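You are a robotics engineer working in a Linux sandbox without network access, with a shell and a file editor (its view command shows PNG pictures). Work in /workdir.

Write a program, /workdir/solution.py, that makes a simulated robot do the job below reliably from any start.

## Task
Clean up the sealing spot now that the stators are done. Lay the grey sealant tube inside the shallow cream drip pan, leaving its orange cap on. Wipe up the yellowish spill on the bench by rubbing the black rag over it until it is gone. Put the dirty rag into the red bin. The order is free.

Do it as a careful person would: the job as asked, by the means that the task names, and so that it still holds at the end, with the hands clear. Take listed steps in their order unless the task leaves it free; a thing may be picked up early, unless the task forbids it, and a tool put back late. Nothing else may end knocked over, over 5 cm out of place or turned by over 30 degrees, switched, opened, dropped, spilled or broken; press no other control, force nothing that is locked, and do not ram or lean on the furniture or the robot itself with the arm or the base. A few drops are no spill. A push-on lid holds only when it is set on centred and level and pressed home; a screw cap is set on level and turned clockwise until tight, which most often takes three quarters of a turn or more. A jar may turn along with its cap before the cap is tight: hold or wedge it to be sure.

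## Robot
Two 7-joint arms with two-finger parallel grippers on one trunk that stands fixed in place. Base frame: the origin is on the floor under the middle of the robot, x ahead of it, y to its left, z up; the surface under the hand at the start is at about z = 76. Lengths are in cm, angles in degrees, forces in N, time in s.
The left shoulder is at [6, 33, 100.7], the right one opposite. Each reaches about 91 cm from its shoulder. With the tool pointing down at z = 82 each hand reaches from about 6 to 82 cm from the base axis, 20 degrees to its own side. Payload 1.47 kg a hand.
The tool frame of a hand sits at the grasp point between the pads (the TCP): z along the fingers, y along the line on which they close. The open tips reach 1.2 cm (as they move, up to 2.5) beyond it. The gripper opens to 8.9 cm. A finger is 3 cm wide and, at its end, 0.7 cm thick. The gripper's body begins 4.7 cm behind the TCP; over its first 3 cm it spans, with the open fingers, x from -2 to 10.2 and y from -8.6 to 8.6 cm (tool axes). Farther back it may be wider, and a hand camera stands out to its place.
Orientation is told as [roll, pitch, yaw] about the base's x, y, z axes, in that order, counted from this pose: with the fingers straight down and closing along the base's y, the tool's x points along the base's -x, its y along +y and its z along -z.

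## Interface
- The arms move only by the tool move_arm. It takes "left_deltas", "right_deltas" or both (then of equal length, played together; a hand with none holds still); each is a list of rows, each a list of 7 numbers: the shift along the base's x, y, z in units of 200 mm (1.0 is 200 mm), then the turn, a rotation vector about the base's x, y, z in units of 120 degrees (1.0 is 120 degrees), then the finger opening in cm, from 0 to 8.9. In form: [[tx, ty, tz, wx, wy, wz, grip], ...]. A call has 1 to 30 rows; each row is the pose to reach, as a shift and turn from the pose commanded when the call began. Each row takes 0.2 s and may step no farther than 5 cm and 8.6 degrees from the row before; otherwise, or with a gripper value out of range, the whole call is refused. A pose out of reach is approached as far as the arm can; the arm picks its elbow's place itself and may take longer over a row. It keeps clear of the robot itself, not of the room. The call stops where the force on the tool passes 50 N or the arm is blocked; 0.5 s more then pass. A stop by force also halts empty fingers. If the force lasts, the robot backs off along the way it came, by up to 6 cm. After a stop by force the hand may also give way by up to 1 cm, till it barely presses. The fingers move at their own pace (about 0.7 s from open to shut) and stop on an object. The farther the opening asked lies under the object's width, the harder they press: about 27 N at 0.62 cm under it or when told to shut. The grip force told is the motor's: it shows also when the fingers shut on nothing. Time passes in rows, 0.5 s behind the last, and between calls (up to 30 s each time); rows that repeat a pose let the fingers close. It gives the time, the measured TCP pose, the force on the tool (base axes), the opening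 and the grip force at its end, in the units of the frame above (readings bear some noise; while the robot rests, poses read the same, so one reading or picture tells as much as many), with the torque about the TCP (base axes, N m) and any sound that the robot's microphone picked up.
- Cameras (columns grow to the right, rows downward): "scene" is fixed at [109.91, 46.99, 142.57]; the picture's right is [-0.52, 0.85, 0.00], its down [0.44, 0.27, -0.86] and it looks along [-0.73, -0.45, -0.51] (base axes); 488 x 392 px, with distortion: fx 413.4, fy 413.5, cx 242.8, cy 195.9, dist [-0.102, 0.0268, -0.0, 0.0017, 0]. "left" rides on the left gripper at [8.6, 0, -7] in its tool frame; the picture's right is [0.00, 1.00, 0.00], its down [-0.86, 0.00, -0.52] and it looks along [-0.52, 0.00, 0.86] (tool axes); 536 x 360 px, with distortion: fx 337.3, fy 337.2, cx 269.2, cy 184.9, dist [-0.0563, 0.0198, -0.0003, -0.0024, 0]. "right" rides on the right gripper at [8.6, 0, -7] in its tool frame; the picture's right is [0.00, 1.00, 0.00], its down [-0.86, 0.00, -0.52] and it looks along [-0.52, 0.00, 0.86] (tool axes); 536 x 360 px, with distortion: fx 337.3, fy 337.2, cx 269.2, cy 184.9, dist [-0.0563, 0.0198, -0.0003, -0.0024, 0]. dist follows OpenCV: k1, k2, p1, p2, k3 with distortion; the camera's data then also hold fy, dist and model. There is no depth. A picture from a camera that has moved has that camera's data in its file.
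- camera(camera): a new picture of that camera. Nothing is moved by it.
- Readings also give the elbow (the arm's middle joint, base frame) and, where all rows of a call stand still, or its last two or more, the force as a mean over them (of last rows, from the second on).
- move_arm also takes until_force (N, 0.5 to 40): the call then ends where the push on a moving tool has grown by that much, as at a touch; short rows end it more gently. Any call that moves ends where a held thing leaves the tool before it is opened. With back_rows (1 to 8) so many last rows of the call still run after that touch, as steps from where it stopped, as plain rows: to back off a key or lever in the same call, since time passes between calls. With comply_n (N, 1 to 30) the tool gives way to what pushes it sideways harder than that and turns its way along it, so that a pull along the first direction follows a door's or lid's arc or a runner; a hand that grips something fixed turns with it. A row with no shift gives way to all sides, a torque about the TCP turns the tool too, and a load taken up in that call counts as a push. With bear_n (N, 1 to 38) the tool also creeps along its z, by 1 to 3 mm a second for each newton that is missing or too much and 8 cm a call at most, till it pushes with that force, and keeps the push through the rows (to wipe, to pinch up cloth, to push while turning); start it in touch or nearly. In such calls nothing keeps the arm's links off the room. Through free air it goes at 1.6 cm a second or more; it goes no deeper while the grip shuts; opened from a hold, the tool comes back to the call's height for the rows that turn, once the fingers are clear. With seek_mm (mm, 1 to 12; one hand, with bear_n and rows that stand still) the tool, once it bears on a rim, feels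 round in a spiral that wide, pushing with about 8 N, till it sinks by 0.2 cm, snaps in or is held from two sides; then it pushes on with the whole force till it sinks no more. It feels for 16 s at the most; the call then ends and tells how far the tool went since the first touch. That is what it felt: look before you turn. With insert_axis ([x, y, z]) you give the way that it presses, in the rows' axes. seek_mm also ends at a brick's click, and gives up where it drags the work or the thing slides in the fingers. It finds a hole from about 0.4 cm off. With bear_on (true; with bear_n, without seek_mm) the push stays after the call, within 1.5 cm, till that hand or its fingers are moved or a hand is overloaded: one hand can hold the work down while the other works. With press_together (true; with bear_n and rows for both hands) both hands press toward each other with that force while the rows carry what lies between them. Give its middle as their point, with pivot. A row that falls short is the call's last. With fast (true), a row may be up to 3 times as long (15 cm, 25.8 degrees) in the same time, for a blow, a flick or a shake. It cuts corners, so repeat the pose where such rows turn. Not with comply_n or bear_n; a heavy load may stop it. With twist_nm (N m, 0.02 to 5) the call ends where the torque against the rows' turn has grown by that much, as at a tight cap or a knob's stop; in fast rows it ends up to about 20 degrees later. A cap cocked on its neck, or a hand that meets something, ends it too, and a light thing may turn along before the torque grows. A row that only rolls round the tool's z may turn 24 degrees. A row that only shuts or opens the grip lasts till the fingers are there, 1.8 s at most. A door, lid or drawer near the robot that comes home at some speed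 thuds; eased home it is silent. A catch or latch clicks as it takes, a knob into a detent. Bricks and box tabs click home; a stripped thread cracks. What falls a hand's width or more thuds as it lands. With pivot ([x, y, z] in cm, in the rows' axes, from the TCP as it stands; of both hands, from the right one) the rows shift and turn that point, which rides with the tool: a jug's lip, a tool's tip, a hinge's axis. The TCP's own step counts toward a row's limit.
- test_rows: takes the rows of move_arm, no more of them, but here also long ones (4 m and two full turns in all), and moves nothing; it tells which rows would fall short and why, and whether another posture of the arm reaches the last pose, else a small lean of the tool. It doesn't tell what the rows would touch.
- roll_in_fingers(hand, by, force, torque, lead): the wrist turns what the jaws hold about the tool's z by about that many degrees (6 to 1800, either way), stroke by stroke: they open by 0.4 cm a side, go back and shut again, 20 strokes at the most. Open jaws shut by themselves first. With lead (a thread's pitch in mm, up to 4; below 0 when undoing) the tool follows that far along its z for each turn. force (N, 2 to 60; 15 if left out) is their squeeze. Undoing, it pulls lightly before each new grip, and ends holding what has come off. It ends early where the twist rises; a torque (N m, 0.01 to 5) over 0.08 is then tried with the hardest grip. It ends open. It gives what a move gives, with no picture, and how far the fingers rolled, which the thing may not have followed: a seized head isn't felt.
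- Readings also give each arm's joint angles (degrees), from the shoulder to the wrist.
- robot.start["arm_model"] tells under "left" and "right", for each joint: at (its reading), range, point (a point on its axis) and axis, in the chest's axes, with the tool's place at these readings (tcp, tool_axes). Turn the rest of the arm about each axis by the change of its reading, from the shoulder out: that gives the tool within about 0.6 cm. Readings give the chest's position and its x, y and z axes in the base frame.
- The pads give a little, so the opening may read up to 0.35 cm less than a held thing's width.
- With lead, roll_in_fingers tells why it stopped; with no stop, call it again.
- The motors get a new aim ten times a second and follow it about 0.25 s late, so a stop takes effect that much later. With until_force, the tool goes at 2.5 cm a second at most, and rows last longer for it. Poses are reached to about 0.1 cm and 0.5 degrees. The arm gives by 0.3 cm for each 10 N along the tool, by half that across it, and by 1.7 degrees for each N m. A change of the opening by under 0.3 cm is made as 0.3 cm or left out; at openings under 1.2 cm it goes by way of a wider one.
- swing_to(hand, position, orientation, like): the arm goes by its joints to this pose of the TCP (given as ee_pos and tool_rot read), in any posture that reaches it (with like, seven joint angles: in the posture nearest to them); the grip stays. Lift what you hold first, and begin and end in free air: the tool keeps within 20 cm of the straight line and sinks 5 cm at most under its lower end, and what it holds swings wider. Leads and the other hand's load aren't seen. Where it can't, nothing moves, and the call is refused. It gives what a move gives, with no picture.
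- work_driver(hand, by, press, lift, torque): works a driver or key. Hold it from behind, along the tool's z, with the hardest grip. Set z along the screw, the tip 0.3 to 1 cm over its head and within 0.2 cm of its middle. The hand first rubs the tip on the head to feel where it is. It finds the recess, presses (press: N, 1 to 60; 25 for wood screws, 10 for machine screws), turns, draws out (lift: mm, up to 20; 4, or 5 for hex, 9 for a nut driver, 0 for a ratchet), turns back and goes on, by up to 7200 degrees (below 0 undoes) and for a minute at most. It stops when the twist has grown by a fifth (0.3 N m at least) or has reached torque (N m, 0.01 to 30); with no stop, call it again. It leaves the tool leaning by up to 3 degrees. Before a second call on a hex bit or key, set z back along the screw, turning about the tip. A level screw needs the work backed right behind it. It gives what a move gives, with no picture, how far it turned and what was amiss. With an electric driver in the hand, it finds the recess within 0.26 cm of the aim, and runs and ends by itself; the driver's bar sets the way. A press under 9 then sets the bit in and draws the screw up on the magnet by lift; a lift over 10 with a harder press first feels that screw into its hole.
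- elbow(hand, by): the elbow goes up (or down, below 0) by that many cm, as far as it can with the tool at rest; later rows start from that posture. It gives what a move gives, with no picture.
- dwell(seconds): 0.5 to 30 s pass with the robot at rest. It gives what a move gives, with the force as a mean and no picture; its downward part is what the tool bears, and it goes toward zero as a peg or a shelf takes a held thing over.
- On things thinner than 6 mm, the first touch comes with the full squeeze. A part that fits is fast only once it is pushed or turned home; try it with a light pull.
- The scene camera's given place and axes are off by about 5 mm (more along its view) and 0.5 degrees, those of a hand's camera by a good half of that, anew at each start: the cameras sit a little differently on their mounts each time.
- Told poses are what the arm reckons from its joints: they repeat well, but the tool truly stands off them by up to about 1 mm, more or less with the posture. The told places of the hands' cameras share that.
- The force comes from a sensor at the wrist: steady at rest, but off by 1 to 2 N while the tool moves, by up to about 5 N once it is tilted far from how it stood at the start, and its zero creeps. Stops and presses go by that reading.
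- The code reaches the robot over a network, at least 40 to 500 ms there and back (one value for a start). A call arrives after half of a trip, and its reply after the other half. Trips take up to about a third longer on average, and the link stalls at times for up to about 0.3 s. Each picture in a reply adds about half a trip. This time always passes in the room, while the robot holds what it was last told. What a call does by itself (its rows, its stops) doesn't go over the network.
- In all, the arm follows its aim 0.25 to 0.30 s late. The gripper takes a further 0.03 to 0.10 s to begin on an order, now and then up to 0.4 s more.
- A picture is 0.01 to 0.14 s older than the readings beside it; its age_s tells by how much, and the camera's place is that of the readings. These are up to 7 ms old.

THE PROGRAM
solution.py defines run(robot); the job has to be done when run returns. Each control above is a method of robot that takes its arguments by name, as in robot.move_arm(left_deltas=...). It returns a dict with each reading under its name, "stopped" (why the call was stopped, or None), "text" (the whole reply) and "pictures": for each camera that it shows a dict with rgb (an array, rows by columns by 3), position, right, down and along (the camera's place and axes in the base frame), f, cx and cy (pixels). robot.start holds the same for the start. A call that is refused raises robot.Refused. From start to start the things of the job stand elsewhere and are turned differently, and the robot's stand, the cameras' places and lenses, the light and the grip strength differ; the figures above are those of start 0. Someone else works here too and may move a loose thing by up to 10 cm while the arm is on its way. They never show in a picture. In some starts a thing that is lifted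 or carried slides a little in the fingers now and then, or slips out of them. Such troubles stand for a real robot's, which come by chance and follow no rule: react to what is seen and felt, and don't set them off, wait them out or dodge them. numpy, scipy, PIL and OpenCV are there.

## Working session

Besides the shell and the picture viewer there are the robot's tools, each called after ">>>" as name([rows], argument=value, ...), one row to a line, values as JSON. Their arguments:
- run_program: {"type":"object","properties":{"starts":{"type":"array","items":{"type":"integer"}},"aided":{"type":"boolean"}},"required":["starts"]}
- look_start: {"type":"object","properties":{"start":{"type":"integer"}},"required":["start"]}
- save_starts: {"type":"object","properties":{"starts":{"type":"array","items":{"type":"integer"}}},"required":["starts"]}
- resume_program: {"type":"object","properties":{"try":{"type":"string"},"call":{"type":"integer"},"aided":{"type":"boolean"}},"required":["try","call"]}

Start 0 reads:
time_s: 0.0
left_ee_pos: [36.79, 13.32, 110.07]
left_tool_rot: [0.0, 0.0, -0.1]
left_contact_force: [0.0, 0.0, 0.0]
left_ft_torque: [0.0, 0.0, 0.0]
left_opening: 8.88
left_finger_force: 0.0
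left_joint angles: [54.1, -22.6, -16.9, 116.2, -6.4, 85.7, -141.1]
left_elbow: [3.41, 39.3, 129.71]
right_ee_pos: [34.35, -18.92, 111.56]
right_tool_rot: [0.0, 0.0, 0.0]
right_contact_force: [0.0, 0.0, 0.0]
right_ft_torque: [0.0, 0.0, 0.0]
right_opening: 8.88
right_finger_force: 0.0
right_joint angles: [63.8, -34.8, -25.0, 120.1, -14.0, 92.1, -137.7]
right_elbow: [2.3, -45.5, 127.51]
chest position: [0.0, 0.02, 100.71]
chest axes: [[1.0, -0.0002, 0.0], [0.0002, 1.0, 0.0], [0.0, 0.0, 1.0]]
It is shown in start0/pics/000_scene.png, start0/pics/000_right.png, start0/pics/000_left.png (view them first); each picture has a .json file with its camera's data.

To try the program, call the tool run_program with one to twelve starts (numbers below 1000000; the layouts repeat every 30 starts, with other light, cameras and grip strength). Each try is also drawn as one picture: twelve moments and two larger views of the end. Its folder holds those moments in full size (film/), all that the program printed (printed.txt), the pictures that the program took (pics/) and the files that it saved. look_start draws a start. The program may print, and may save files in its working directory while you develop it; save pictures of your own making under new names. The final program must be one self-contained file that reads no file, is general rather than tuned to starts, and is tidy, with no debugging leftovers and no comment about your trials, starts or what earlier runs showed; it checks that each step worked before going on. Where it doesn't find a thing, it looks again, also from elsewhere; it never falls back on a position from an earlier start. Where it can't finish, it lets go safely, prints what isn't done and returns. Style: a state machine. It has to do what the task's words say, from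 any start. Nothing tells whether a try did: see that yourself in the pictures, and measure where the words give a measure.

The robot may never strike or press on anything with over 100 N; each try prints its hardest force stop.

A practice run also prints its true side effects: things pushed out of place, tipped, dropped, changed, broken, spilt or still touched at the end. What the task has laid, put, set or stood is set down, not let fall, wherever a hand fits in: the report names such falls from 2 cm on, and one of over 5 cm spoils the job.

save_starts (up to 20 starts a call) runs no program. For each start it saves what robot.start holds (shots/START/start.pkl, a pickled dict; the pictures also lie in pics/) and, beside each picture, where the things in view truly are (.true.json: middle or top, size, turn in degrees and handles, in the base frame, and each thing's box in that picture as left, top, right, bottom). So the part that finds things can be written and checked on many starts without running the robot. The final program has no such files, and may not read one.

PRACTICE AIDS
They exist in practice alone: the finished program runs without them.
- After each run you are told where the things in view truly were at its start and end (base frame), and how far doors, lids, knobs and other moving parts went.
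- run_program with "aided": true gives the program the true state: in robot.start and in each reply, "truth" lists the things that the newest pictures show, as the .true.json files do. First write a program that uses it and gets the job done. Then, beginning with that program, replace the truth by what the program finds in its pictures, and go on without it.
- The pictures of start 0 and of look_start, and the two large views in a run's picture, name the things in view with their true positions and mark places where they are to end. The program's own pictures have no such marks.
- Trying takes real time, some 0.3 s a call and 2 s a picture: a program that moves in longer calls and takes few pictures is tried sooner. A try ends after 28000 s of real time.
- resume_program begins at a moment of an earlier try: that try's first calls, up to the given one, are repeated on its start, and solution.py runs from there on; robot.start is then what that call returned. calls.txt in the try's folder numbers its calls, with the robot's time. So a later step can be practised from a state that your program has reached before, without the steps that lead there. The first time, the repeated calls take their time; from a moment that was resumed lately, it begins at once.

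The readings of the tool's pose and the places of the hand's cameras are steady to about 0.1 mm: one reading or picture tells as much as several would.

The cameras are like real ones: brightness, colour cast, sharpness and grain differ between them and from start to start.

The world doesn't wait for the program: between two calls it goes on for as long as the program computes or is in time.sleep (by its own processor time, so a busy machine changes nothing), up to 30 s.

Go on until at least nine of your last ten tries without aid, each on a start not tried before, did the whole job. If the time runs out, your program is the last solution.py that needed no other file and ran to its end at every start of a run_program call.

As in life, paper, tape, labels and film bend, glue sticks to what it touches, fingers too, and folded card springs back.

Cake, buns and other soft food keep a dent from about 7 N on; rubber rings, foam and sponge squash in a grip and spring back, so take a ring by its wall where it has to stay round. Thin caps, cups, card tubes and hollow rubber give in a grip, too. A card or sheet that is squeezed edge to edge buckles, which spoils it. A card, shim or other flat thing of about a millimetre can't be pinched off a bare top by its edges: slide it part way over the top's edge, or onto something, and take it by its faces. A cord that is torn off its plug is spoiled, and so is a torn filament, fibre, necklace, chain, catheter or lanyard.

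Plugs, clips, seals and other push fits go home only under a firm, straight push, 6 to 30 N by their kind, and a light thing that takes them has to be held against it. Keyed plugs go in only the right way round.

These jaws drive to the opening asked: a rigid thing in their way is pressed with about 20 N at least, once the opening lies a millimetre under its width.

```bash
cd /workdir; ls -laR . | head -50; cat start0/pics/*.json; nproc; free -g; python3 -c "import cv2, numpy, scipy, sys; print(cv2.__version__, numpy.__version__, scipy.__version__, sys.version)"
```

```text
.:
total 16
drwxr-xr-x  4 agent agent 4096 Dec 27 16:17 .
drwxr-xr-x 22 root  root  4096 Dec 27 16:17 ..
drwxr-xr-x  2 agent agent 4096 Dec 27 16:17 pics
drwxr-xr-x  3 agent agent 4096 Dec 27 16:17 start0

./pics:
total 8
drwxr-xr-x 2 agent agent 4096 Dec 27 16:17 .
drwxr-xr-x 4 agent agent 4096 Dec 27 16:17 ..

./start0:
total 12
drwxr-xr-x 3 agent agent 4096 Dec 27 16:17 .
drwxr-xr-x 4 agent agent 4096 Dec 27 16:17 ..
drwxr-xr-x 2 agent agent 4096 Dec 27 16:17 pics

./start0/pics:
total 848
drwxr-xr-x 2 agent agent   4096 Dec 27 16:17 .
drwxr-xr-x 3 agent agent   4096 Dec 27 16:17 ..
-rw-r--r-- 1 agent agent    275 Jan  1  1970 000_left.json
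-rw-r--r-- 1 agent agent 279865 Jan  1  1970 000_left.png
-rw-r--r-- 1 agent agent    274 Jan  1  1970 000_right.json
-rw-r--r-- 1 agent agent 249732 Jan  1  1970 000_right.png
-rw-r--r-- 1 agent agent    272 Jan  1  1970 000_scene.json
-rw-r--r-- 1 agent agent 312711 Jan  1  1970 000_scene.png
{"position": [28.19, 13.25, 117.06], "right": [0.0016, 1.0, -0.0004], "down": [0.8561, -0.0012, 0.5169], "along": [0.5169, -0.0011, -0.8561], "f": 337.3, "cx": 269.2, "cy": 184.9, "fy": 337.2, "dist": [-0.0563, 0.0198, -0.0003, -0.0024, 0], "model": "radial", "age_s": 0.029}{"position": [25.76, -18.92, 118.54], "right": [0.0004, 1.0, -0.0009], "down": [0.8553, 0.0001, 0.5181], "along": [0.5181, -0.001, -0.8553], "f": 337.3, "cx": 269.2, "cy": 184.9, "fy": 337.2, "dist": [-0.0563, 0.0198, -0.0003, -0.0024, 0], "model": "radial", "age_s": 0.043}{"position": [109.91, 46.99, 142.57], "right": [-0.5249, 0.8511, 0.0], "down": [0.4351, 0.2683, -0.8595], "along": [-0.7315, -0.4512, -0.5112], "f": 413.4, "cx": 242.8, "cy": 195.9, "fy": 413.5, "dist": [-0.102, 0.0268, -0.0, 0.0017, 0], "model": "radial", "age_s": 0.047}2
               total        used        free      shared  buff/cache   available
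Mem:               3           0           3           0           0           3
Swap:              0           0           0
4.12.0 2.3.5 1.16.1 3.13.15 (main, Aug  5 2026, 12:25:43) [GCC 15.3.0]
```

View /workdir/start0/pics/000_scene.png

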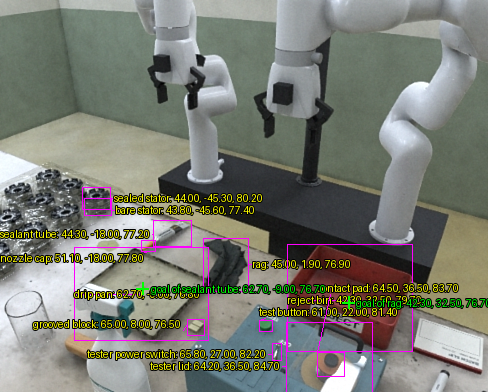

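View /workdir/start0/pics/000_right.png

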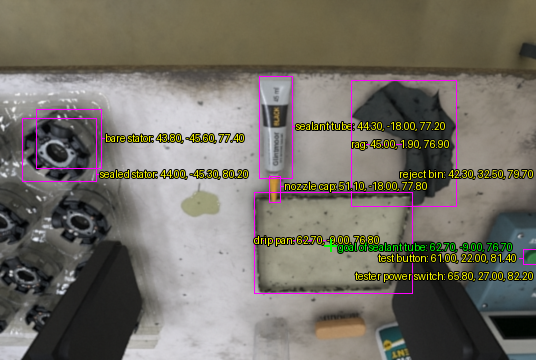

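View /workdir/start0/pics/000_left.png

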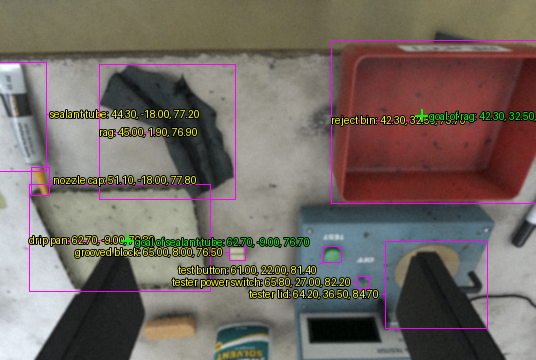

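>>> save_starts(starts=[0,1,2,3,4,5,6,7,8,9,10,11,12,13,14,15,16,17,18,19])

```text
shots/0: start.pkl, pics/000_scene.true.json, pics/000_right.true.json, pics/000_left.true.json
shots/1: start.pkl, pics/000_scene.true.json, pics/000_right.true.json, pics/000_left.true.json
shots/2: start.pkl, pics/000_scene.true.json, pics/000_right.true.json, pics/000_left.true.json
shots/3: start.pkl, pics/000_scene.true.json, pics/000_right.true.json, pics/000_left.true.json
shots/4: start.pkl, pics/000_scene.true.json, pics/000_right.true.json, pics/000_left.true.json
shots/5: start.pkl, pics/000_scene.true.json, pics/000_right.true.json, pics/000_left.true.json
shots/6: start.pkl, pics/000_scene.true.json, pics/000_right.true.json, pics/000_left.true.json
shots/7: start.pkl, pics/000_scene.true.json, pics/000_right.true.json, pics/000_left.true.json
shots/8: start.pkl, pics/000_scene.true.json, pics/000_right.true.json, pics/000_left.true.json
shots/9: start.pkl, pics/000_scene.true.json, pics/000_right.true.json, pics/000_left.true.json
shots/10: start.pkl, pics/000_scene.true.json, pics/000_right.true.json, pics/000_left.true.json
shots/11: start.pkl, pics/000_scene.true.json, pics/000_right.true.json, pics/000_left.true.json
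shots/12: start.pkl, pics/000_scene.true.json, pics/000_right.true.json, pics/000_left.true.json
shots/13: start.pkl, pics/000_scene.true.json, pics/000_right.true.json, pics/000_left.true.json
shots/14: start.pkl, pics/000_scene.true.json, pics/000_right.true.json, pics/000_left.true.json
shots/15: start.pkl, pics/000_scene.true.json, pics/000_right.true.json, pics/000_left.true.json
shots/16: start.pkl, pics/000_scene.true.json, pics/000_right.true.json, pics/000_left.true.json
shots/17: start.pkl, pics/000_scene.true.json, pics/000_right.true.json, pics/000_left.true.json
shots/18: start.pkl, pics/000_scene.true.json, pics/000_right.true.json, pics/000_left.true.json
shots/19: start.pkl, pics/000_scene.true.json, pics/000_right.true.json, pics/000_left.true.json
```

```bash
cd /workdir; ls -R shots/0; cat shots/0/pics/000_scene.true.json; echo; python3 -c "
import pickle
s=pickle.load(open('shots/0/start.pkl','rb'))
for k,v in s.items():
    if k=='pictures':
        for c,p in v.items():
            print(c,{a:(b.shape if hasattr(b,'shape') else b) for a,b in p.items()})
    else: print(k,repr(v))
"
```

```text
shots/0:
pics
start.pkl

shots/0/pics:
000_left.json
000_left.png
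000_left.true.json
000_right.json
000_right.png
000_right.true.json
000_scene.json
000_scene.png
000_scene.true.json
{"time_s": 0.0, "things": [{"name": "sealant tube", "centre": [44.3, -18.0, 77.2], "size": [2.5, 3.8, 17.1], "yaw": 0.0, "tilt": 85, "foot_top_z": [75.2, 79.2], "box": [153, 220, 191, 246]}, {"name": "drip pan", "centre": [62.7, -9.0, 76.8], "size": [23.5, 20.0, 1.6], "yaw": -89.0, "tilt": 0, "foot_top_z": [76.0, 77.6], "box": [74, 247, 208, 340]}, {"name": "rag", "centre": [45.0, 1.9, 76.9], "corners": [[53.7, 2.8, 76.7], [51.6, 8.3, 76.0], [36.1, -3.0, 76.4], [40.9, -7.9, 76.2]], "top_z": 78.8, "own_corners": [[37.1, 3.0, 76.1], [38.3, -6.1, 76.6], [53.6, 2.8, 77.0], [51.6, 8.3, 76.0]], "lies_open": 0.59, "box": [203, 238, 248, 291]}, {"name": "reject bin", "centre": [42.3, 32.5, 79.7], "size": [22.0, 17.0, 7.5], "yaw": -89.0, "tilt": 0, "foot_top_z": [76.0, 83.5], "box": [287, 244, 412, 351]}, {"name": "nozzle cap", "centre": [51.1, -18.0, 77.8], "size": [1.4, 1.4, 4.0], "yaw": 0.0, "tilt": 85, "foot_top_z": [76.9, 78.7], "box": [141, 240, 155, 251]}, {"name": "test button", "centre": [61.0, 22.0, 81.4], "handles": [[61.0, 22.0, 81.9]], "moves": "slides", "axis": [0.0, 0.0, -1.0], "now": -0.0, "shut_open": [0.0, 0.4], "box": [259, 320, 272, 331]}, {"name": "sealed stator", "centre": [44.0, -45.3, 80.2], "size": [8.0, 8.0, 2.6], "yaw": 157.0, "tilt": 0, "foot_top_z": [78.9, 81.5], "box": [82, 187, 110, 209]}, {"name": "tester power switch", "centre": [65.8, 27.0, 82.2], "handles": [[65.4, 27.0, 83.2]], "moves": "turns", "axis": [0.0, 1.0, 0.0], "pivot": [66.4, 27.0, 81.0], "now": -0.0, "shut_open": [0.0, 50.0], "box": [272, 343, 281, 360]}, {"name": "tester lid", "centre": [64.2, 36.5, 84.7], "handles": [[61.0, 36.5, 88.2]], "moves": "turns", "axis": [0.0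, 1.0, 0.0], "pivot": [71.7, 36.5, 85.0], "now": -0.0, "shut_open": [0.0, 95.0], "box": [286, 322, 372, 401]}, {"name": "grooved block", "centre": [65.0, 8.0, 76.5], "size": [2.2, 2.5, 1.0], "yaw": -90.0, "tilt": 0, "foot_top_z": [76.0, 77.0], "box": [187, 319, 204, 335]}, {"name": "bare stator", "centre": [43.8, -45.6, 77.4], "size": [8.0, 8.0, 2.6], "yaw": -109.0, "tilt": 0, "foot_top_z": [76.1, 78.7], "box": [84, 198, 111, 215]}, {"name": "contact pad", "centre": [64.5, 36.5, 83.7], "moves": "slides", "axis": [0.0, 0.0, 1.0], "now": -0.0, "shut_open": [0.0, 0.3], "box": [317, 352, 344, 376]}]}
stopped None
text 'time_s: 0.0\nleft_ee_pos: [36.79, 13.32, 110.07]\nleft_tool_rot: [0.0, 0.0, -0.1]\nleft_contact_force: [0.0, 0.0, 0.0]\nleft_ft_torque: [0.0, 0.0, 0.0]\nleft_opening: 8.88\nleft_finger_force: 0.0\nleft_joint angles: [54.1, -22.6, -16.9, 116.2, -6.4, 85.7, -141.1]\nleft_elbow: [3.41, 39.3, 129.71]\nright_ee_pos: [34.35, -18.92, 111.56]\nright_tool_rot: [0.0, 0.0, 0.0]\nright_contact_force: [0.0, 0.0, 0.0]\nright_ft_torque: [0.0, 0.0, 0.0]\nright_opening: 8.88\nright_finger_force: 0.0\nright_joint angles: [63.8, -34.8, -25.0, 120.1, -14.0, 92.1, -137.7]\nright_elbow: [2.3, -45.5, 127.51]\nchest position: [0.0, 0.02, 100.71]\nchest axes: [[1.0, -0.0002, 0.0], [0.0002, 1.0, 0.0], [0.0, 0.0, 1.0]]'
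time_s 0.0
left_ee_pos [36.79, 13.32, 110.07]
left_tool_rot [0.0, 0.0, -0.1]
left_contact_force [0.0, 0.0, 0.0]
left_ft_torque [0.0, 0.0, 0.0]
left_opening 8.88
left_finger_force 0.0
left_joint angles [54.1, -22.6, -16.9, 116.2, -6.4, 85.7, -141.1]
left_elbow [3.41, 39.3, 129.71]
right_ee_pos [34.35, -18.92, 111.56]
right_tool_rot [0.0, 0.0, 0.0]
right_contact_force [0.0, 0.0, 0.0]
right_ft_torque [0.0, 0.0, 0.0]
right_opening 8.88
right_finger_force 0.0
right_joint angles [63.8, -34.8, -25.0, 120.1, -14.0, 92.1, -137.7]
right_elbow [2.3, -45.5, 127.51]
chest position [0.0, 0.02, 100.71]
chest axes [[1.0, -0.0002, 0.0], [0.0002, 1.0, 0.0], [0.0, 0.0, 1.0]]
scene {'position': (3,), 'right': (3,), 'down': (3,), 'along': (3,), 'f': 413.4, 'cx': 242.8, 'cy': 195.9, 'fy': 413.5, 'dist': (5,), 'model': 'radial', 'age_s': 0.047, 'rgb': (392, 488, 3)}
right {'position': (3,), 'right': (3,), 'down': (3,), 'along': (3,), 'f': 337.3, 'cx': 269.2, 'cy': 184.9, 'fy': 337.2, 'dist': (5,), 'model': 'radial', 'age_s': 0.043, 'rgb': (360, 536, 3)}
left {'position': (3,), 'right': (3,), 'down': (3,), 'along': (3,), 'f': 337.3, 'cx': 269.2, 'cy': 184.9, 'fy': 337.2, 'dist': (5,), 'model': 'radial', 'age_s': 0.029, 'rgb': (360, 536, 3)}
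arm_model {'left': {'at': [54.14, -22.64, -16.87, 116.16, -6.41, 85.66, -141.09], 'range': [[-175.0, 175.0], [-116.0, 118.0], [-175.0, 175.0], [-3.0, 181.0], [-175.0, 175.0], [-95.0, 178.0], [-175.0, 175.0]], 'point': [[6.0, 33.0, 0.0], [6.0, 33.0, 0.0], [-0.61, 42.14, 27.04], [3.34, 39.28, 28.98], [30.89, 18.09, 34.05], [30.89, 18.09, 34.05], [36.79, 13.31, 24.34]], 'axis': [[0.0, 0.0, -1.0], [0.8105, 0.5858, 0.0], [0.2255, -0.312, -0.9229], [0.6187, 0.7777, -0.1118], [-0.7749, 0.6275, 0.0761], [0.6292, 0.7772, -0.0005], [0.0007, 0.0, 1.0]], 'slides': [False, False, False, False, False, False, False], 'tcp': [36.78, 13.31, 9.36], 'tool_axes': [[-1.0, 0.0015, 0.0007], [0.0015, 1.0, 0.0], [-0.0007, 0.0, -1.0]]}, 'right': {'at': [63.79, -34.81, -25.0, 120.05, -14.03, 92.1, -137.66], 'range': [[-175.0, 175.0], [-116.0, 118.0], [-175.0, 175.0], [-3.0, 181.0], [-175.0, 175.0], [-95.0, 178.0], [-175.0, 175.0]], 'point': [[6.0, -33.0, 0.0], [6.0, -33.0, 0.0], [-1.39, -48.01, 24.06], [2.33, -45.48, 26.77], [28.69, -24.01, 35.55], [28.69, -24.01, 35.55], [34.32, -18.9, 25.85]], 'axis': [[0.0, 0.0, 1.0], [-0.8971, 0.4417, 0.0], [-0.2522, -0.5122, 0.821], [-0.6598, 0.7116, 0.2413], [0.739, 0.6727, 0.0367], [-0.6732, 0.7395, -0.001], [0.0007, -0.0006, -1.0]], 'slides': [False, False, False, False, False, False, False], 'tcp': [34.33, -18.91, 10.87], 'tool_axes': [[-1.0, 0.0005, -0.0007], [0.0005, 1.0, -0.0006], [0.0007, -0.0006, -1.0]]}}
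```

>>> save_starts(starts=[20,21,22,23,24,25,26,27,28,29])

```text
shots/20: start.pkl, pics/000_scene.true.json, pics/000_right.true.json, pics/000_left.true.json
shots/21: start.pkl, pics/000_scene.true.json, pics/000_right.true.json, pics/000_left.true.json
shots/22: start.pkl, pics/000_scene.true.json, pics/000_right.true.json, pics/000_left.true.json
shots/23: start.pkl, pics/000_scene.true.json, pics/000_right.true.json, pics/000_left.true.json
shots/24: start.pkl, pics/000_scene.true.json, pics/000_right.true.json, pics/000_left.true.json
shots/25: start.pkl, pics/000_scene.true.json, pics/000_right.true.json, pics/000_left.true.json
shots/26: start.pkl, pics/000_scene.true.json, pics/000_right.true.json, pics/000_left.true.json
shots/27: start.pkl, pics/000_scene.true.json, pics/000_right.true.json, pics/000_left.true.json
shots/28: start.pkl, pics/000_scene.true.json, pics/000_right.true.json, pics/000_left.true.json
shots/29: start.pkl, pics/000_scene.true.json, pics/000_right.true.json, pics/000_left.true.json
```

```bash
cd /workdir; mkdir -p view; cat > montage.py <<'E'
import sys, pickle, numpy as np, cv2
def load(i): return pickle.load(open(f'shots/{i}/start.pkl','rb'))
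ids=[int(a) for a in sys.argv[2:]]
rows=[]
for i in ids:
    s=load(i); ims=[]
    for c in ['scene','right','left']:
        im=s['pictures'][c]['rgb'].copy()
        im=cv2.copyMakeBorder(im,0,392-im.shape[0],0,0,cv2.BORDER_CONSTANT)
        cv2.putText(im,f'{i} {c}',(5,15),0,0.5,(255,0,0),1)
        ims.append(im)
    rows.append(np.hstack(ims))
cv2.imwrite(sys.argv[1],np.vstack(rows)[:,:,::-1])
E
python3 montage.py view/m0.png 0 1 2; python3 montage.py view/m1.png 3 4 5; python3 montage.py view/m2.png 6 7 8; python3 montage.py view/m3.png 9 10 11
```

```text
(no output)
```

View /workdir/view/m0.png

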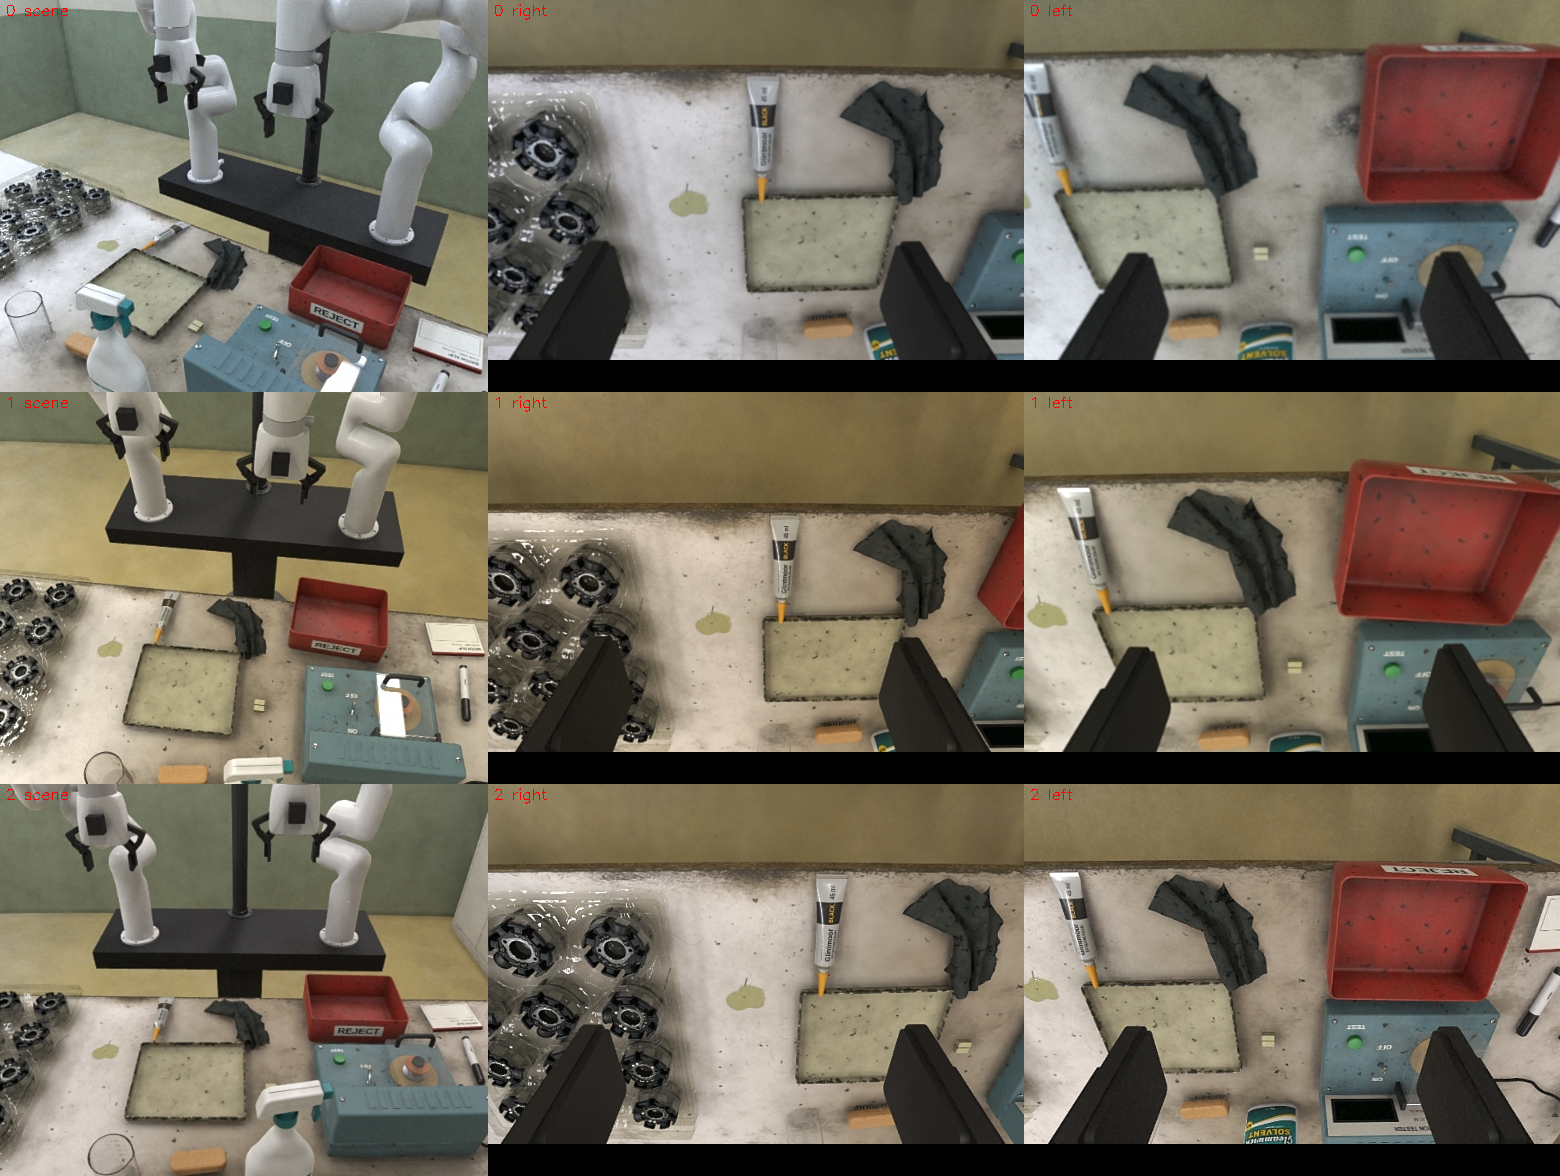

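View /workdir/view/m1.png

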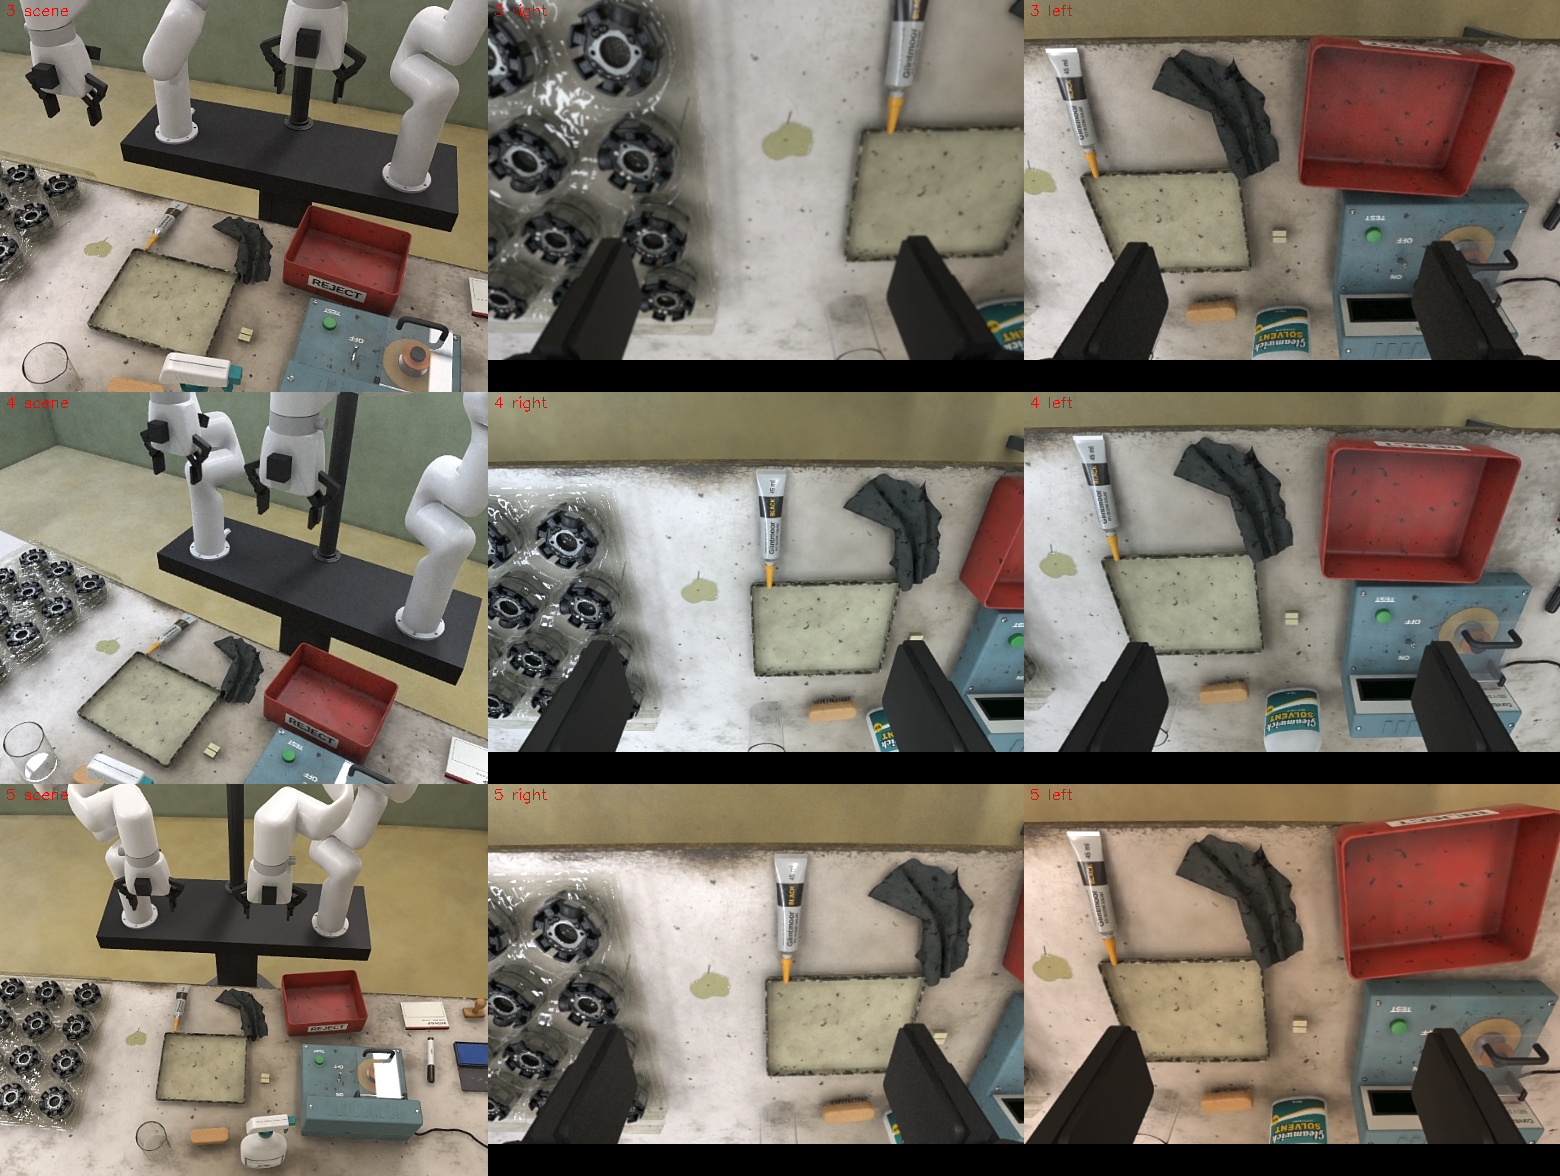

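```bash
cd /workdir; cat > truth.py <<'E'
import json,pickle
def truth(i):
    T={}
    for c in ['scene','right','left']:
        for t in json.load(open(f'shots/{i}/pics/000_{c}.true.json'))['things']:
            T.setdefault(t['name'],t)
    return T
def load(i): return pickle.load(open(f'shots/{i}/start.pkl','rb'))
if __name__=='__main__':
  for i in range(30):
    T=truth(i); s=load(i)
    t=T['sealant tube'];p=T['drip pan'];r=T['rag'];b=T['reject bin'];c=T.get('nozzle cap',{})
    print(i,'tube',t['centre'],t['size'],t['yaw'],t['tilt'],'cap',c.get('centre'),'| pan',p['centre'],p['size'],p['yaw'],'| rag',r['centre'],r['top_z'],r['lies_open'],'| bin',b['centre'],b['size'],b['yaw'])
  print(set(n for i in range(30) for n in truth(i)))
E
python3 truth.py
```

```text
0 tube [44.3, -18.0, 77.2] [2.5, 3.8, 17.1] 0.0 85 cap [51.1, -18.0, 77.8] | pan [62.7, -9.0, 76.8] [23.5, 20.0, 1.6] -89.0 | rag [45.0, 1.9, 76.9] 78.8 0.59 | bin [42.3, 32.5, 79.7] [22.0, 17.0, 7.5] -89.0
1 tube [49.3, -18.0, 77.2] [2.5, 3.8, 17.1] 0.0 85 cap [56.1, -18.0, 77.8] | pan [67.7, -9.0, 76.8] [23.5, 20.0, 1.6] -89.0 | rag [50.0, 1.9, 76.9] 78.8 0.59 | bin [47.1, 24.8, 79.7] [22.0, 17.0, 7.5] 85.0
2 tube [49.3, -18.0, 77.2] [2.5, 3.8, 17.1] 0.0 85 cap [56.1, -18.0, 77.8] | pan [67.7, -9.0, 76.8] [23.5, 20.0, 1.6] -89.0 | rag [50.0, 1.9, 76.9] 78.8 0.59 | bin [47.9, 28.3, 79.7] [22.0, 17.0, 7.5] -91.0
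3 tube [44.3, -18.0, 77.2] [2.5, 3.8, 17.1] 0.0 85 cap [51.1, -18.0, 77.8] | pan [62.8, -9.0, 76.8] [23.5, 20.0, 1.6] -88.0 | rag [45.0, 1.9, 76.9] 78.8 0.59 | bin [43.8, 22.5, 79.7] [22.0, 17.0, 7.5] -95.0
4 tube [44.3, -18.0, 77.2] [2.5, 3.8, 17.1] 0.0 85 cap [51.1, -18.0, 77.8] | pan [62.7, -9.0, 76.8] [23.5, 20.0, 1.6] -89.0 | rag [45.0, 1.9, 76.9] 78.8 0.59 | bin [45.0, 23.3, 79.7] [22.0, 17.0, 7.5] 88.0
5 tube [44.3, -13.0, 77.2] [2.5, 3.8, 17.1] 0.0 85 cap [51.1, -13.0, 77.8] | pan [62.8, -4.0, 76.8] [23.5, 20.0, 1.6] -88.0 | rag [45.0, 6.9, 76.9] 78.8 0.59 | bin [42.0, 28.5, 79.7] [22.0, 17.0, 7.5] 98.0
6 tube [49.3, -18.0, 77.2] [2.5, 3.8, 17.1] 0.0 85 cap [56.1, -18.0, 77.8] | pan [67.7, -9.0, 76.8] [23.5, 20.0, 1.6] -89.0 | rag [50.0, 1.9, 76.9] 78.8 0.59 | bin [50.4, 30.0, 79.7] [22.0, 17.0, 7.5] -88.0
7 tube [39.3, -23.0, 77.2] [2.5, 3.8, 17.1] 0.0 85 cap [46.1, -23.0, 77.8] | pan [57.7, -14.0, 76.8] [23.5, 20.0, 1.6] -89.0 | rag [40.0, -3.1, 76.9] 78.8 0.59 | bin [38.7, 27.3, 79.7] [22.0, 17.0, 7.5] -105.0
8 tube [44.3, -13.0, 77.2] [2.5, 3.8, 17.1] 0.0 85 cap [51.1, -13.0, 77.8] | pan [62.7, -4.0, 76.8] [23.5, 20.0, 1.6] -89.0 | rag [45.0, 6.9, 76.9] 78.8 0.59 | bin [46.1, 26.1, 79.7] [22.0, 17.0, 7.5] -91.0
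9 tube [39.3, -23.0, 77.2] [2.5, 3.8, 17.1] 0.0 85 cap [46.1, -23.0, 77.8] | pan [57.7, -14.0, 76.8] [23.5, 20.0, 1.6] -89.0 | rag [40.0, -3.1, 76.9] 78.8 0.59 | bin [38.7, 17.6, 79.7] [22.0, 17.0, 7.5] 94.0
10 tube [39.3, -18.0, 77.2] [2.5, 3.8, 17.1] 0.0 85 cap [46.1, -18.0, 77.8] | pan [57.7, -9.0, 76.8] [23.5, 20.0, 1.6] -89.0 | rag [40.0, 1.9, 76.9] 78.8 0.59 | bin [38.6, 27.8, 79.7] [22.0, 17.0, 7.5] -105.0
11 tube [39.3, -23.0, 77.2] [2.5, 3.8, 17.1] 0.0 85 cap [46.1, -23.0, 77.8] | pan [57.7, -14.0, 76.8] [23.5, 20.0, 1.6] -89.0 | rag [40.0, -3.1, 76.9] 78.8 0.59 | bin [39.1, 18.7, 79.7] [22.0, 17.0, 7.5] 86.0
12 tube [44.3, -18.0, 77.2] [2.5, 3.8, 17.1] 0.0 85 cap [51.1, -18.0, 77.8] | pan [62.8, -9.0, 76.8] [23.5, 20.0, 1.6] -88.0 | rag [45.0, 1.9, 76.9] 78.8 0.59 | bin [44.2, 32.4, 79.7] [22.0, 17.0, 7.5] 83.0
13 tube [49.3, -18.0, 77.2] [2.5, 3.8, 17.1] 0.0 85 cap [56.1, -18.0, 77.8] | pan [67.7, -9.0, 76.8] [23.5, 20.0, 1.6] -89.0 | rag [50.0, 1.9, 76.9] 78.8 0.59 | bin [51.0, 33.2, 79.7] [22.0, 17.0, 7.5] 91.0
14 tube [44.3, -23.0, 77.2] [2.5, 3.8, 17.1] 0.0 85 cap [51.1, -23.0, 77.8] | pan [62.7, -14.0, 76.8] [23.5, 20.0, 1.6] -89.0 | rag [45.0, -3.1, 76.9] 78.8 0.59 | bin [42.2, 22.2, 79.7] [22.0, 17.0, 7.5] 91.0
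15 tube [39.3, -18.0, 77.2] [2.5, 3.8, 17.1] 0.0 85 cap [46.1, -18.0, 77.8] | pan [57.7, -9.0, 76.8] [23.5, 20.0, 1.6] -89.0 | rag [40.0, 1.9, 76.9] 78.8 0.59 | bin [39.3, 22.1, 79.7] [22.0, 17.0, 7.5] 83.0
16 tube [49.3, -13.0, 77.2] [2.5, 3.8, 17.1] 0.0 85 cap [56.1, -13.0, 77.8] | pan [67.7, -4.0, 76.8] [23.5, 20.0, 1.6] -89.0 | rag [50.0, 6.9, 76.9] 78.8 0.59 | bin [48.4, 31.6, 79.7] [22.0, 17.0, 7.5] 94.0
17 tube [49.3, -23.0, 77.2] [2.5, 3.8, 17.1] 0.0 85 cap [56.1, -23.0, 77.8] | pan [67.7, -14.0, 76.8] [23.5, 20.0, 1.6] -89.0 | rag [50.0, -3.1, 76.9] 78.8 0.59 | bin [48.0, 25.1, 79.7] [22.0, 17.0, 7.5] -86.0
18 tube [44.3, -18.0, 77.2] [2.5, 3.8, 17.1] 0.0 85 cap [51.1, -18.0, 77.8] | pan [62.7, -9.0, 76.8] [23.5, 20.0, 1.6] -89.0 | rag [45.0, 1.9, 76.9] 78.8 0.59 | bin [42.2, 25.5, 79.7] [22.0, 17.0, 7.5] 84.0
19 tube [49.3, -18.0, 77.2] [2.5, 3.8, 17.1] 0.0 85 cap [56.1, -18.0, 77.8] | pan [67.7, -9.0, 76.8] [23.5, 20.0, 1.6] -89.0 | rag [50.0, 1.9, 76.9] 78.8 0.59 | bin [46.6, 27.3, 79.7] [22.0, 17.0, 7.5] -95.0
20 tube [44.3, -18.0, 77.2] [2.5, 3.8, 17.1] 0.0 85 cap [51.1, -18.0, 77.8] | pan [62.8, -9.0, 76.8] [23.5, 20.0, 1.6] -88.0 | rag [45.0, 1.9, 76.9] 78.8 0.59 | bin [45.4, 32.1, 79.7] [22.0, 17.0, 7.5] 88.0
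21 tube [49.3, -18.0, 77.2] [2.5, 3.8, 17.1] 0.0 85 cap [56.1, -18.0, 77.8] | pan [67.7, -9.0, 76.8] [23.5, 20.0, 1.6] -89.0 | rag [50.0, 1.9, 76.9] 78.8 0.59 | bin [48.2, 26.8, 79.7] [22.0, 17.0, 7.5] 97.0
22 tube [49.3, -18.0, 77.2] [2.5, 3.8, 17.1] 0.0 85 cap [56.1, -18.0, 77.8] | pan [67.7, -9.0, 76.8] [23.5, 20.0, 1.6] -89.0 | rag [50.0, 1.9, 76.9] 78.8 0.59 | bin [47.5, 31.2, 79.7] [22.0, 17.0, 7.5] -81.0
23 tube [44.3, -23.0, 77.2] [2.5, 3.8, 17.1] 0.0 85 cap [51.1, -23.0, 77.8] | pan [62.8, -14.0, 76.8] [23.5, 20.0, 1.6] -88.0 | rag [45.0, -3.1, 76.9] 78.8 0.59 | bin [43.1, 23.9, 79.7] [22.0, 17.0, 7.5] -87.0
24 tube [44.3, -18.0, 77.2] [2.5, 3.8, 17.1] 0.0 85 cap [51.1, -18.0, 77.8] | pan [62.7, -9.0, 76.8] [23.5, 20.0, 1.6] -89.0 | rag [45.0, 1.9, 76.9] 78.8 0.59 | bin [44.5, 27.5, 79.7] [22.0, 17.0, 7.5] 87.0
25 tube [49.3, -13.0, 77.2] [2.5, 3.8, 17.1] 0.0 85 cap [56.1, -13.0, 77.8] | pan [67.7, -4.0, 76.8] [23.5, 20.0, 1.6] -89.0 | rag [50.0, 6.9, 76.9] 78.8 0.59 | bin [49.4, 28.3, 79.7] [22.0, 17.0, 7.5] -100.0
26 tube [44.3, -23.0, 77.2] [2.5, 3.8, 17.1] 0.0 85 cap [51.1, -23.0, 77.8] | pan [62.7, -14.0, 76.8] [23.5, 20.0, 1.6] -89.0 | rag [45.0, -3.1, 76.9] 78.8 0.59 | bin [45.2, 28.6, 79.7] [22.0, 17.0, 7.5] -95.0
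27 tube [44.3, -13.0, 77.2] [2.5, 3.8, 17.1] 0.0 85 cap [51.1, -13.0, 77.8] | pan [62.7, -4.0, 76.8] [23.5, 20.0, 1.6] -89.0 | rag [45.0, 6.9, 76.9] 78.8 0.59 | bin [42.5, 31.0, 79.7] [22.0, 17.0, 7.5] 88.0
28 tube [39.3, -13.0, 77.2] [2.5, 3.8, 17.1] 0.0 85 cap [46.1, -13.0, 77.8] | pan [57.7, -4.0, 76.8] [23.5, 20.0, 1.6] -89.0 | rag [40.0, 6.9, 76.9] 78.8 0.59 | bin [38.5, 36.3, 79.7] [22.0, 17.0, 7.5] -105.0
29 tube [39.3, -23.0, 77.2] [2.5, 3.8, 17.1] 0.0 85 cap [46.1, -23.0, 77.8] | pan [57.7, -14.0, 76.8] [23.5, 20.0, 1.6] -89.0 | rag [40.0, -3.1, 76.9] 78.8 0.59 | bin [40.6, 21.2, 79.7] [22.0, 17.0, 7.5] 89.0
{'insulation tester', 'bare stator', 'test button', 'tester lid', 'sealed stator', 'sealant tube', 'rag', 'nozzle cap', 'tester power switch', 'solvent spray', 'drip pan', 'contact pad', 'upper stator tray', 'solvent spray trigger', 'grooved block', 'reject bin'}
```

```bash
cd /workdir; python3 - <<'E'
from truth import *
import cv2, numpy as np
s=load(3); a=s['pictures']['right']['rgb']; b=load(0)['pictures']['right']['rgb']
im=cv2.resize(b[40:320,150:500],None,fx=3.5,fy=3.5,interpolation=cv2.INTER_CUBIC)
cv2.imwrite('view/z.png',im[:,:,::-1])
for i in range(30):
    s=load(i); print(i,s['left_ee_pos'],s['left_tool_rot'],s['right_ee_pos'],s['right_tool_rot'],np.round(s['pictures']['scene']['position']),s['pictures']['scene']['f'],s['pictures']['right']['f'],s['pictures']['right']['rgb'].shape)
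for i in range(30):
    T=truth(i)
    for n in ['insulation tester','solvent spray','upper stator tray']:
        if n in T and i<30: print(i,T[n])
    if i>8: break
E
```

```text
0 [36.79, 13.32, 110.07] [0.0, 0.0, -0.1] [34.35, -18.92, 111.56] [0.0, 0.0, 0.0] [110.  47. 143.] 413.4 337.3 (360, 536, 3)
1 [38.27, 8.07, 108.79] [0.1, 0.0, -0.1] [32.63, -21.65, 112.99] [0.0, 0.0, 0.0] [108.  10. 161.] 415.3 337.3 (360, 536, 3)
2 [37.25, 12.09, 113.53] [0.0, 0.0, 0.0] [37.36, -27.38, 111.43] [0.0, 0.0, 0.0] [123.   3. 145.] 412.0 337.3 (360, 536, 3)
3 [37.85, 10.17, 112.35] [0.1, 0.0, 0.0] [47.2, -32.38, 105.08] [0.0, 0.0, 0.1] [107.  22. 151.] 462.8 337.3 (360, 536, 3)
4 [38.3, 8.03, 115.06] [0.0, 0.0, -0.1] [33.75, -19.76, 114.46] [0.0, -0.1, 0.1] [101.  36. 153.] 443.7 337.3 (360, 536, 3)
5 [37.38, 11.6, 111.53] [0.0, -0.1, -0.1] [35.27, -16.98, 110.55] [0.0, 0.0, 0.0] [116.  12. 195.] 472.0 337.3 (360, 536, 3)
6 [38.41, 7.53, 113.9] [0.0, 0.0, 0.0] [40.63, -22.13, 106.0] [0.0, -0.1, 0.0] [ 38.  78. 146.] 400.4 337.3 (360, 536, 3)
7 [39.05, 3.07, 107.15] [0.0, 0.0, 0.0] [34.6, -30.78, 111.05] [-0.1, -0.1, -0.1] [107. -16. 153.] 369.9 337.3 (360, 536, 3)
8 [38.18, 8.64, 110.12] [0.0, 0.0, 0.0] [33.38, -20.48, 111.79] [0.0, 0.0, 0.0] [ 86. -55. 139.] 351.3 337.3 (360, 536, 3)
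9 [46.26, 1.53, 109.11] [0.0, 0.0, 0.0] [37.75, -26.72, 106.88] [0.0, 0.0, 0.0] [ 97. -23. 157.] 346.8 337.3 (360, 536, 3)
10 [38.0, 9.66, 115.36] [0.0, 0.0, 0.1] [39.53, -24.05, 109.86] [0.0, 0.0, 0.0] [125.  13. 185.] 472.0 337.3 (360, 536, 3)
11 [38.63, 6.19, 108.83] [0.0, 0.1, 0.0] [41.53, -33.55, 107.44] [0.0, 0.0, 0.0] [ 98. -47. 141.] 353.9 337.3 (360, 536, 3)
12 [38.34, 8.02, 106.76] [0.0, 0.0, 0.1] [34.83, -17.82, 112.74] [-0.1, 0.0, 0.0] [108. -16. 155.] 350.0 337.3 (360, 536, 3)
13 [38.39, 7.54, 113.5] [0.1, -0.1, -0.2] [44.07, -22.37, 109.42] [0.0, 0.0, -0.1] [118.  -1. 154.] 390.5 337.3 (360, 536, 3)
14 [38.79, 5.31, 109.31] [0.0, 0.0, 0.0] [32.6, -21.82, 115.4] [0.1, 0.2, -0.2] [ 97.  40. 154.] 408.3 337.3 (360, 536, 3)
15 [48.83, 8.37, 114.24] [0.0, 0.0, 0.0] [38.72, -25.29, 107.58] [0.0, 0.0, 0.0] [ 94.   7. 163.] 414.6 337.3 (360, 536, 3)
16 [35.47, 16.53, 113.84] [0.1, -0.1, -0.1] [34.06, -19.26, 113.75] [-0.1, 0.1, 0.0] [123.  26. 142.] 452.7 337.3 (360, 536, 3)
17 [38.7, 5.73, 110.9] [0.0, 0.0, 0.0] [33.24, -20.74, 112.14] [0.0, -0.1, 0.1] [116. -21. 151.] 356.4 337.3 (360, 536, 3)
18 [37.12, 12.47, 110.89] [0.0, 0.1, 0.0] [42.08, -32.9, 104.97] [0.0, 0.0, 0.0] [119.  13. 138.] 443.5 337.3 (360, 536, 3)
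19 [38.29, 8.28, 114.36] [0.0, 0.0, 0.0] [41.9, -30.68, 105.76] [0.0, 0.0, 0.0] [ 51.  64. 160.] 401.6 337.3 (360, 536, 3)
20 [37.47, 11.47, 110.61] [0.0, 0.0, 0.0] [34.82, -17.88, 110.82] [-0.2, 0.0, 0.1] [ 70. -54. 156.] 330.4 337.3 (360, 536, 3)
21 [38.11, 9.06, 109.96] [-0.1, -0.1, 0.0] [39.53, -24.07, 105.69] [0.0, 0.0, -0.1] [ 98.  65. 138.] 418.4 337.3 (360, 536, 3)
22 [37.7, 10.52, 110.77] [0.0, 0.0, -0.2] [33.23, -20.72, 114.02] [0.0, 0.0, 0.0] [100.  -8. 168.] 350.2 337.3 (360, 536, 3)
23 [38.89, 4.54, 105.86] [0.0, 0.0, 0.0] [39.3, -35.16, 108.78] [0.0, 0.0, 0.0] [109.  -9. 155.] 380.2 337.3 (360, 536, 3)
24 [37.94, 9.63, 114.89] [0.0, 0.0, 0.0] [37.66, -26.87, 113.38] [-0.1, 0.0, 0.0] [104.  26. 157.] 458.8 337.3 (360, 536, 3)
25 [42.64, 17.99, 106.17] [0.0, 0.0, -0.1] [35.81, -16.01, 111.0] [0.0, -0.1, -0.1] [120.   5. 147.] 402.7 337.3 (360, 536, 3)
26 [45.72, 7.32, 113.61] [0.0, 0.0, 0.0] [33.55, -20.28, 115.01] [0.0, 0.1, -0.1] [135. -56. 159.] 472.0 337.3 (360, 536, 3)
27 [42.18, 18.98, 107.54] [-0.1, -0.1, 0.0] [39.69, -23.79, 105.99] [0.0, 0.0, 0.0] [114.  37. 142.] 442.3 337.3 (360, 536, 3)
28 [35.62, 16.23, 111.09] [0.0, 0.0, 0.0] [41.16, -21.16, 107.65] [0.0, -0.1, 0.0] [ 87.  57. 157.] 422.5 337.3 (360, 536, 3)
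29 [46.2, 2.56, 108.11] [0.0, 0.0, 0.0] [42.76, -41.13, 111.76] [0.0, 0.0, 0.0] [ 98. -11. 161.] 393.9 337.3 (360, 536, 3)
3 {'name': 'upper stator tray', 'centre': [60.4, -57.4, 80.5], 'size': [38.1, 46.1, 3.6], 'yaw': -90.0, 'tilt': 0, 'foot_top_z': [78.7, 82.3], 'box': [-8, 148, 98, 298]}
7 {'name': 'insulation tester', 'centre': [63.0, 26.0, 82.7], 'size': [27.0, 24.0, 13.5], 'yaw': -90.0, 'tilt': 0, 'foot_top_z': [76.0, 89.5], 'box': [308, 224, 472, 334]}
9 {'name': 'insulation tester', 'centre': [63.0, 26.0, 82.7], 'size': [27.0, 24.0, 13.5], 'yaw': -90.0, 'tilt': 0, 'foot_top_z': [76.0, 89.5], 'box': [314, 211, 469, 312]}
9 {'name': 'solvent spray', 'centre': [80.5, 3.5, 89.5], 'size': [11.1, 5.8, 27.0], 'yaw': -82.0, 'tilt': 0, 'foot_top_z': [76.0, 103.0], 'box': [307, 288, 390, 370]}
```

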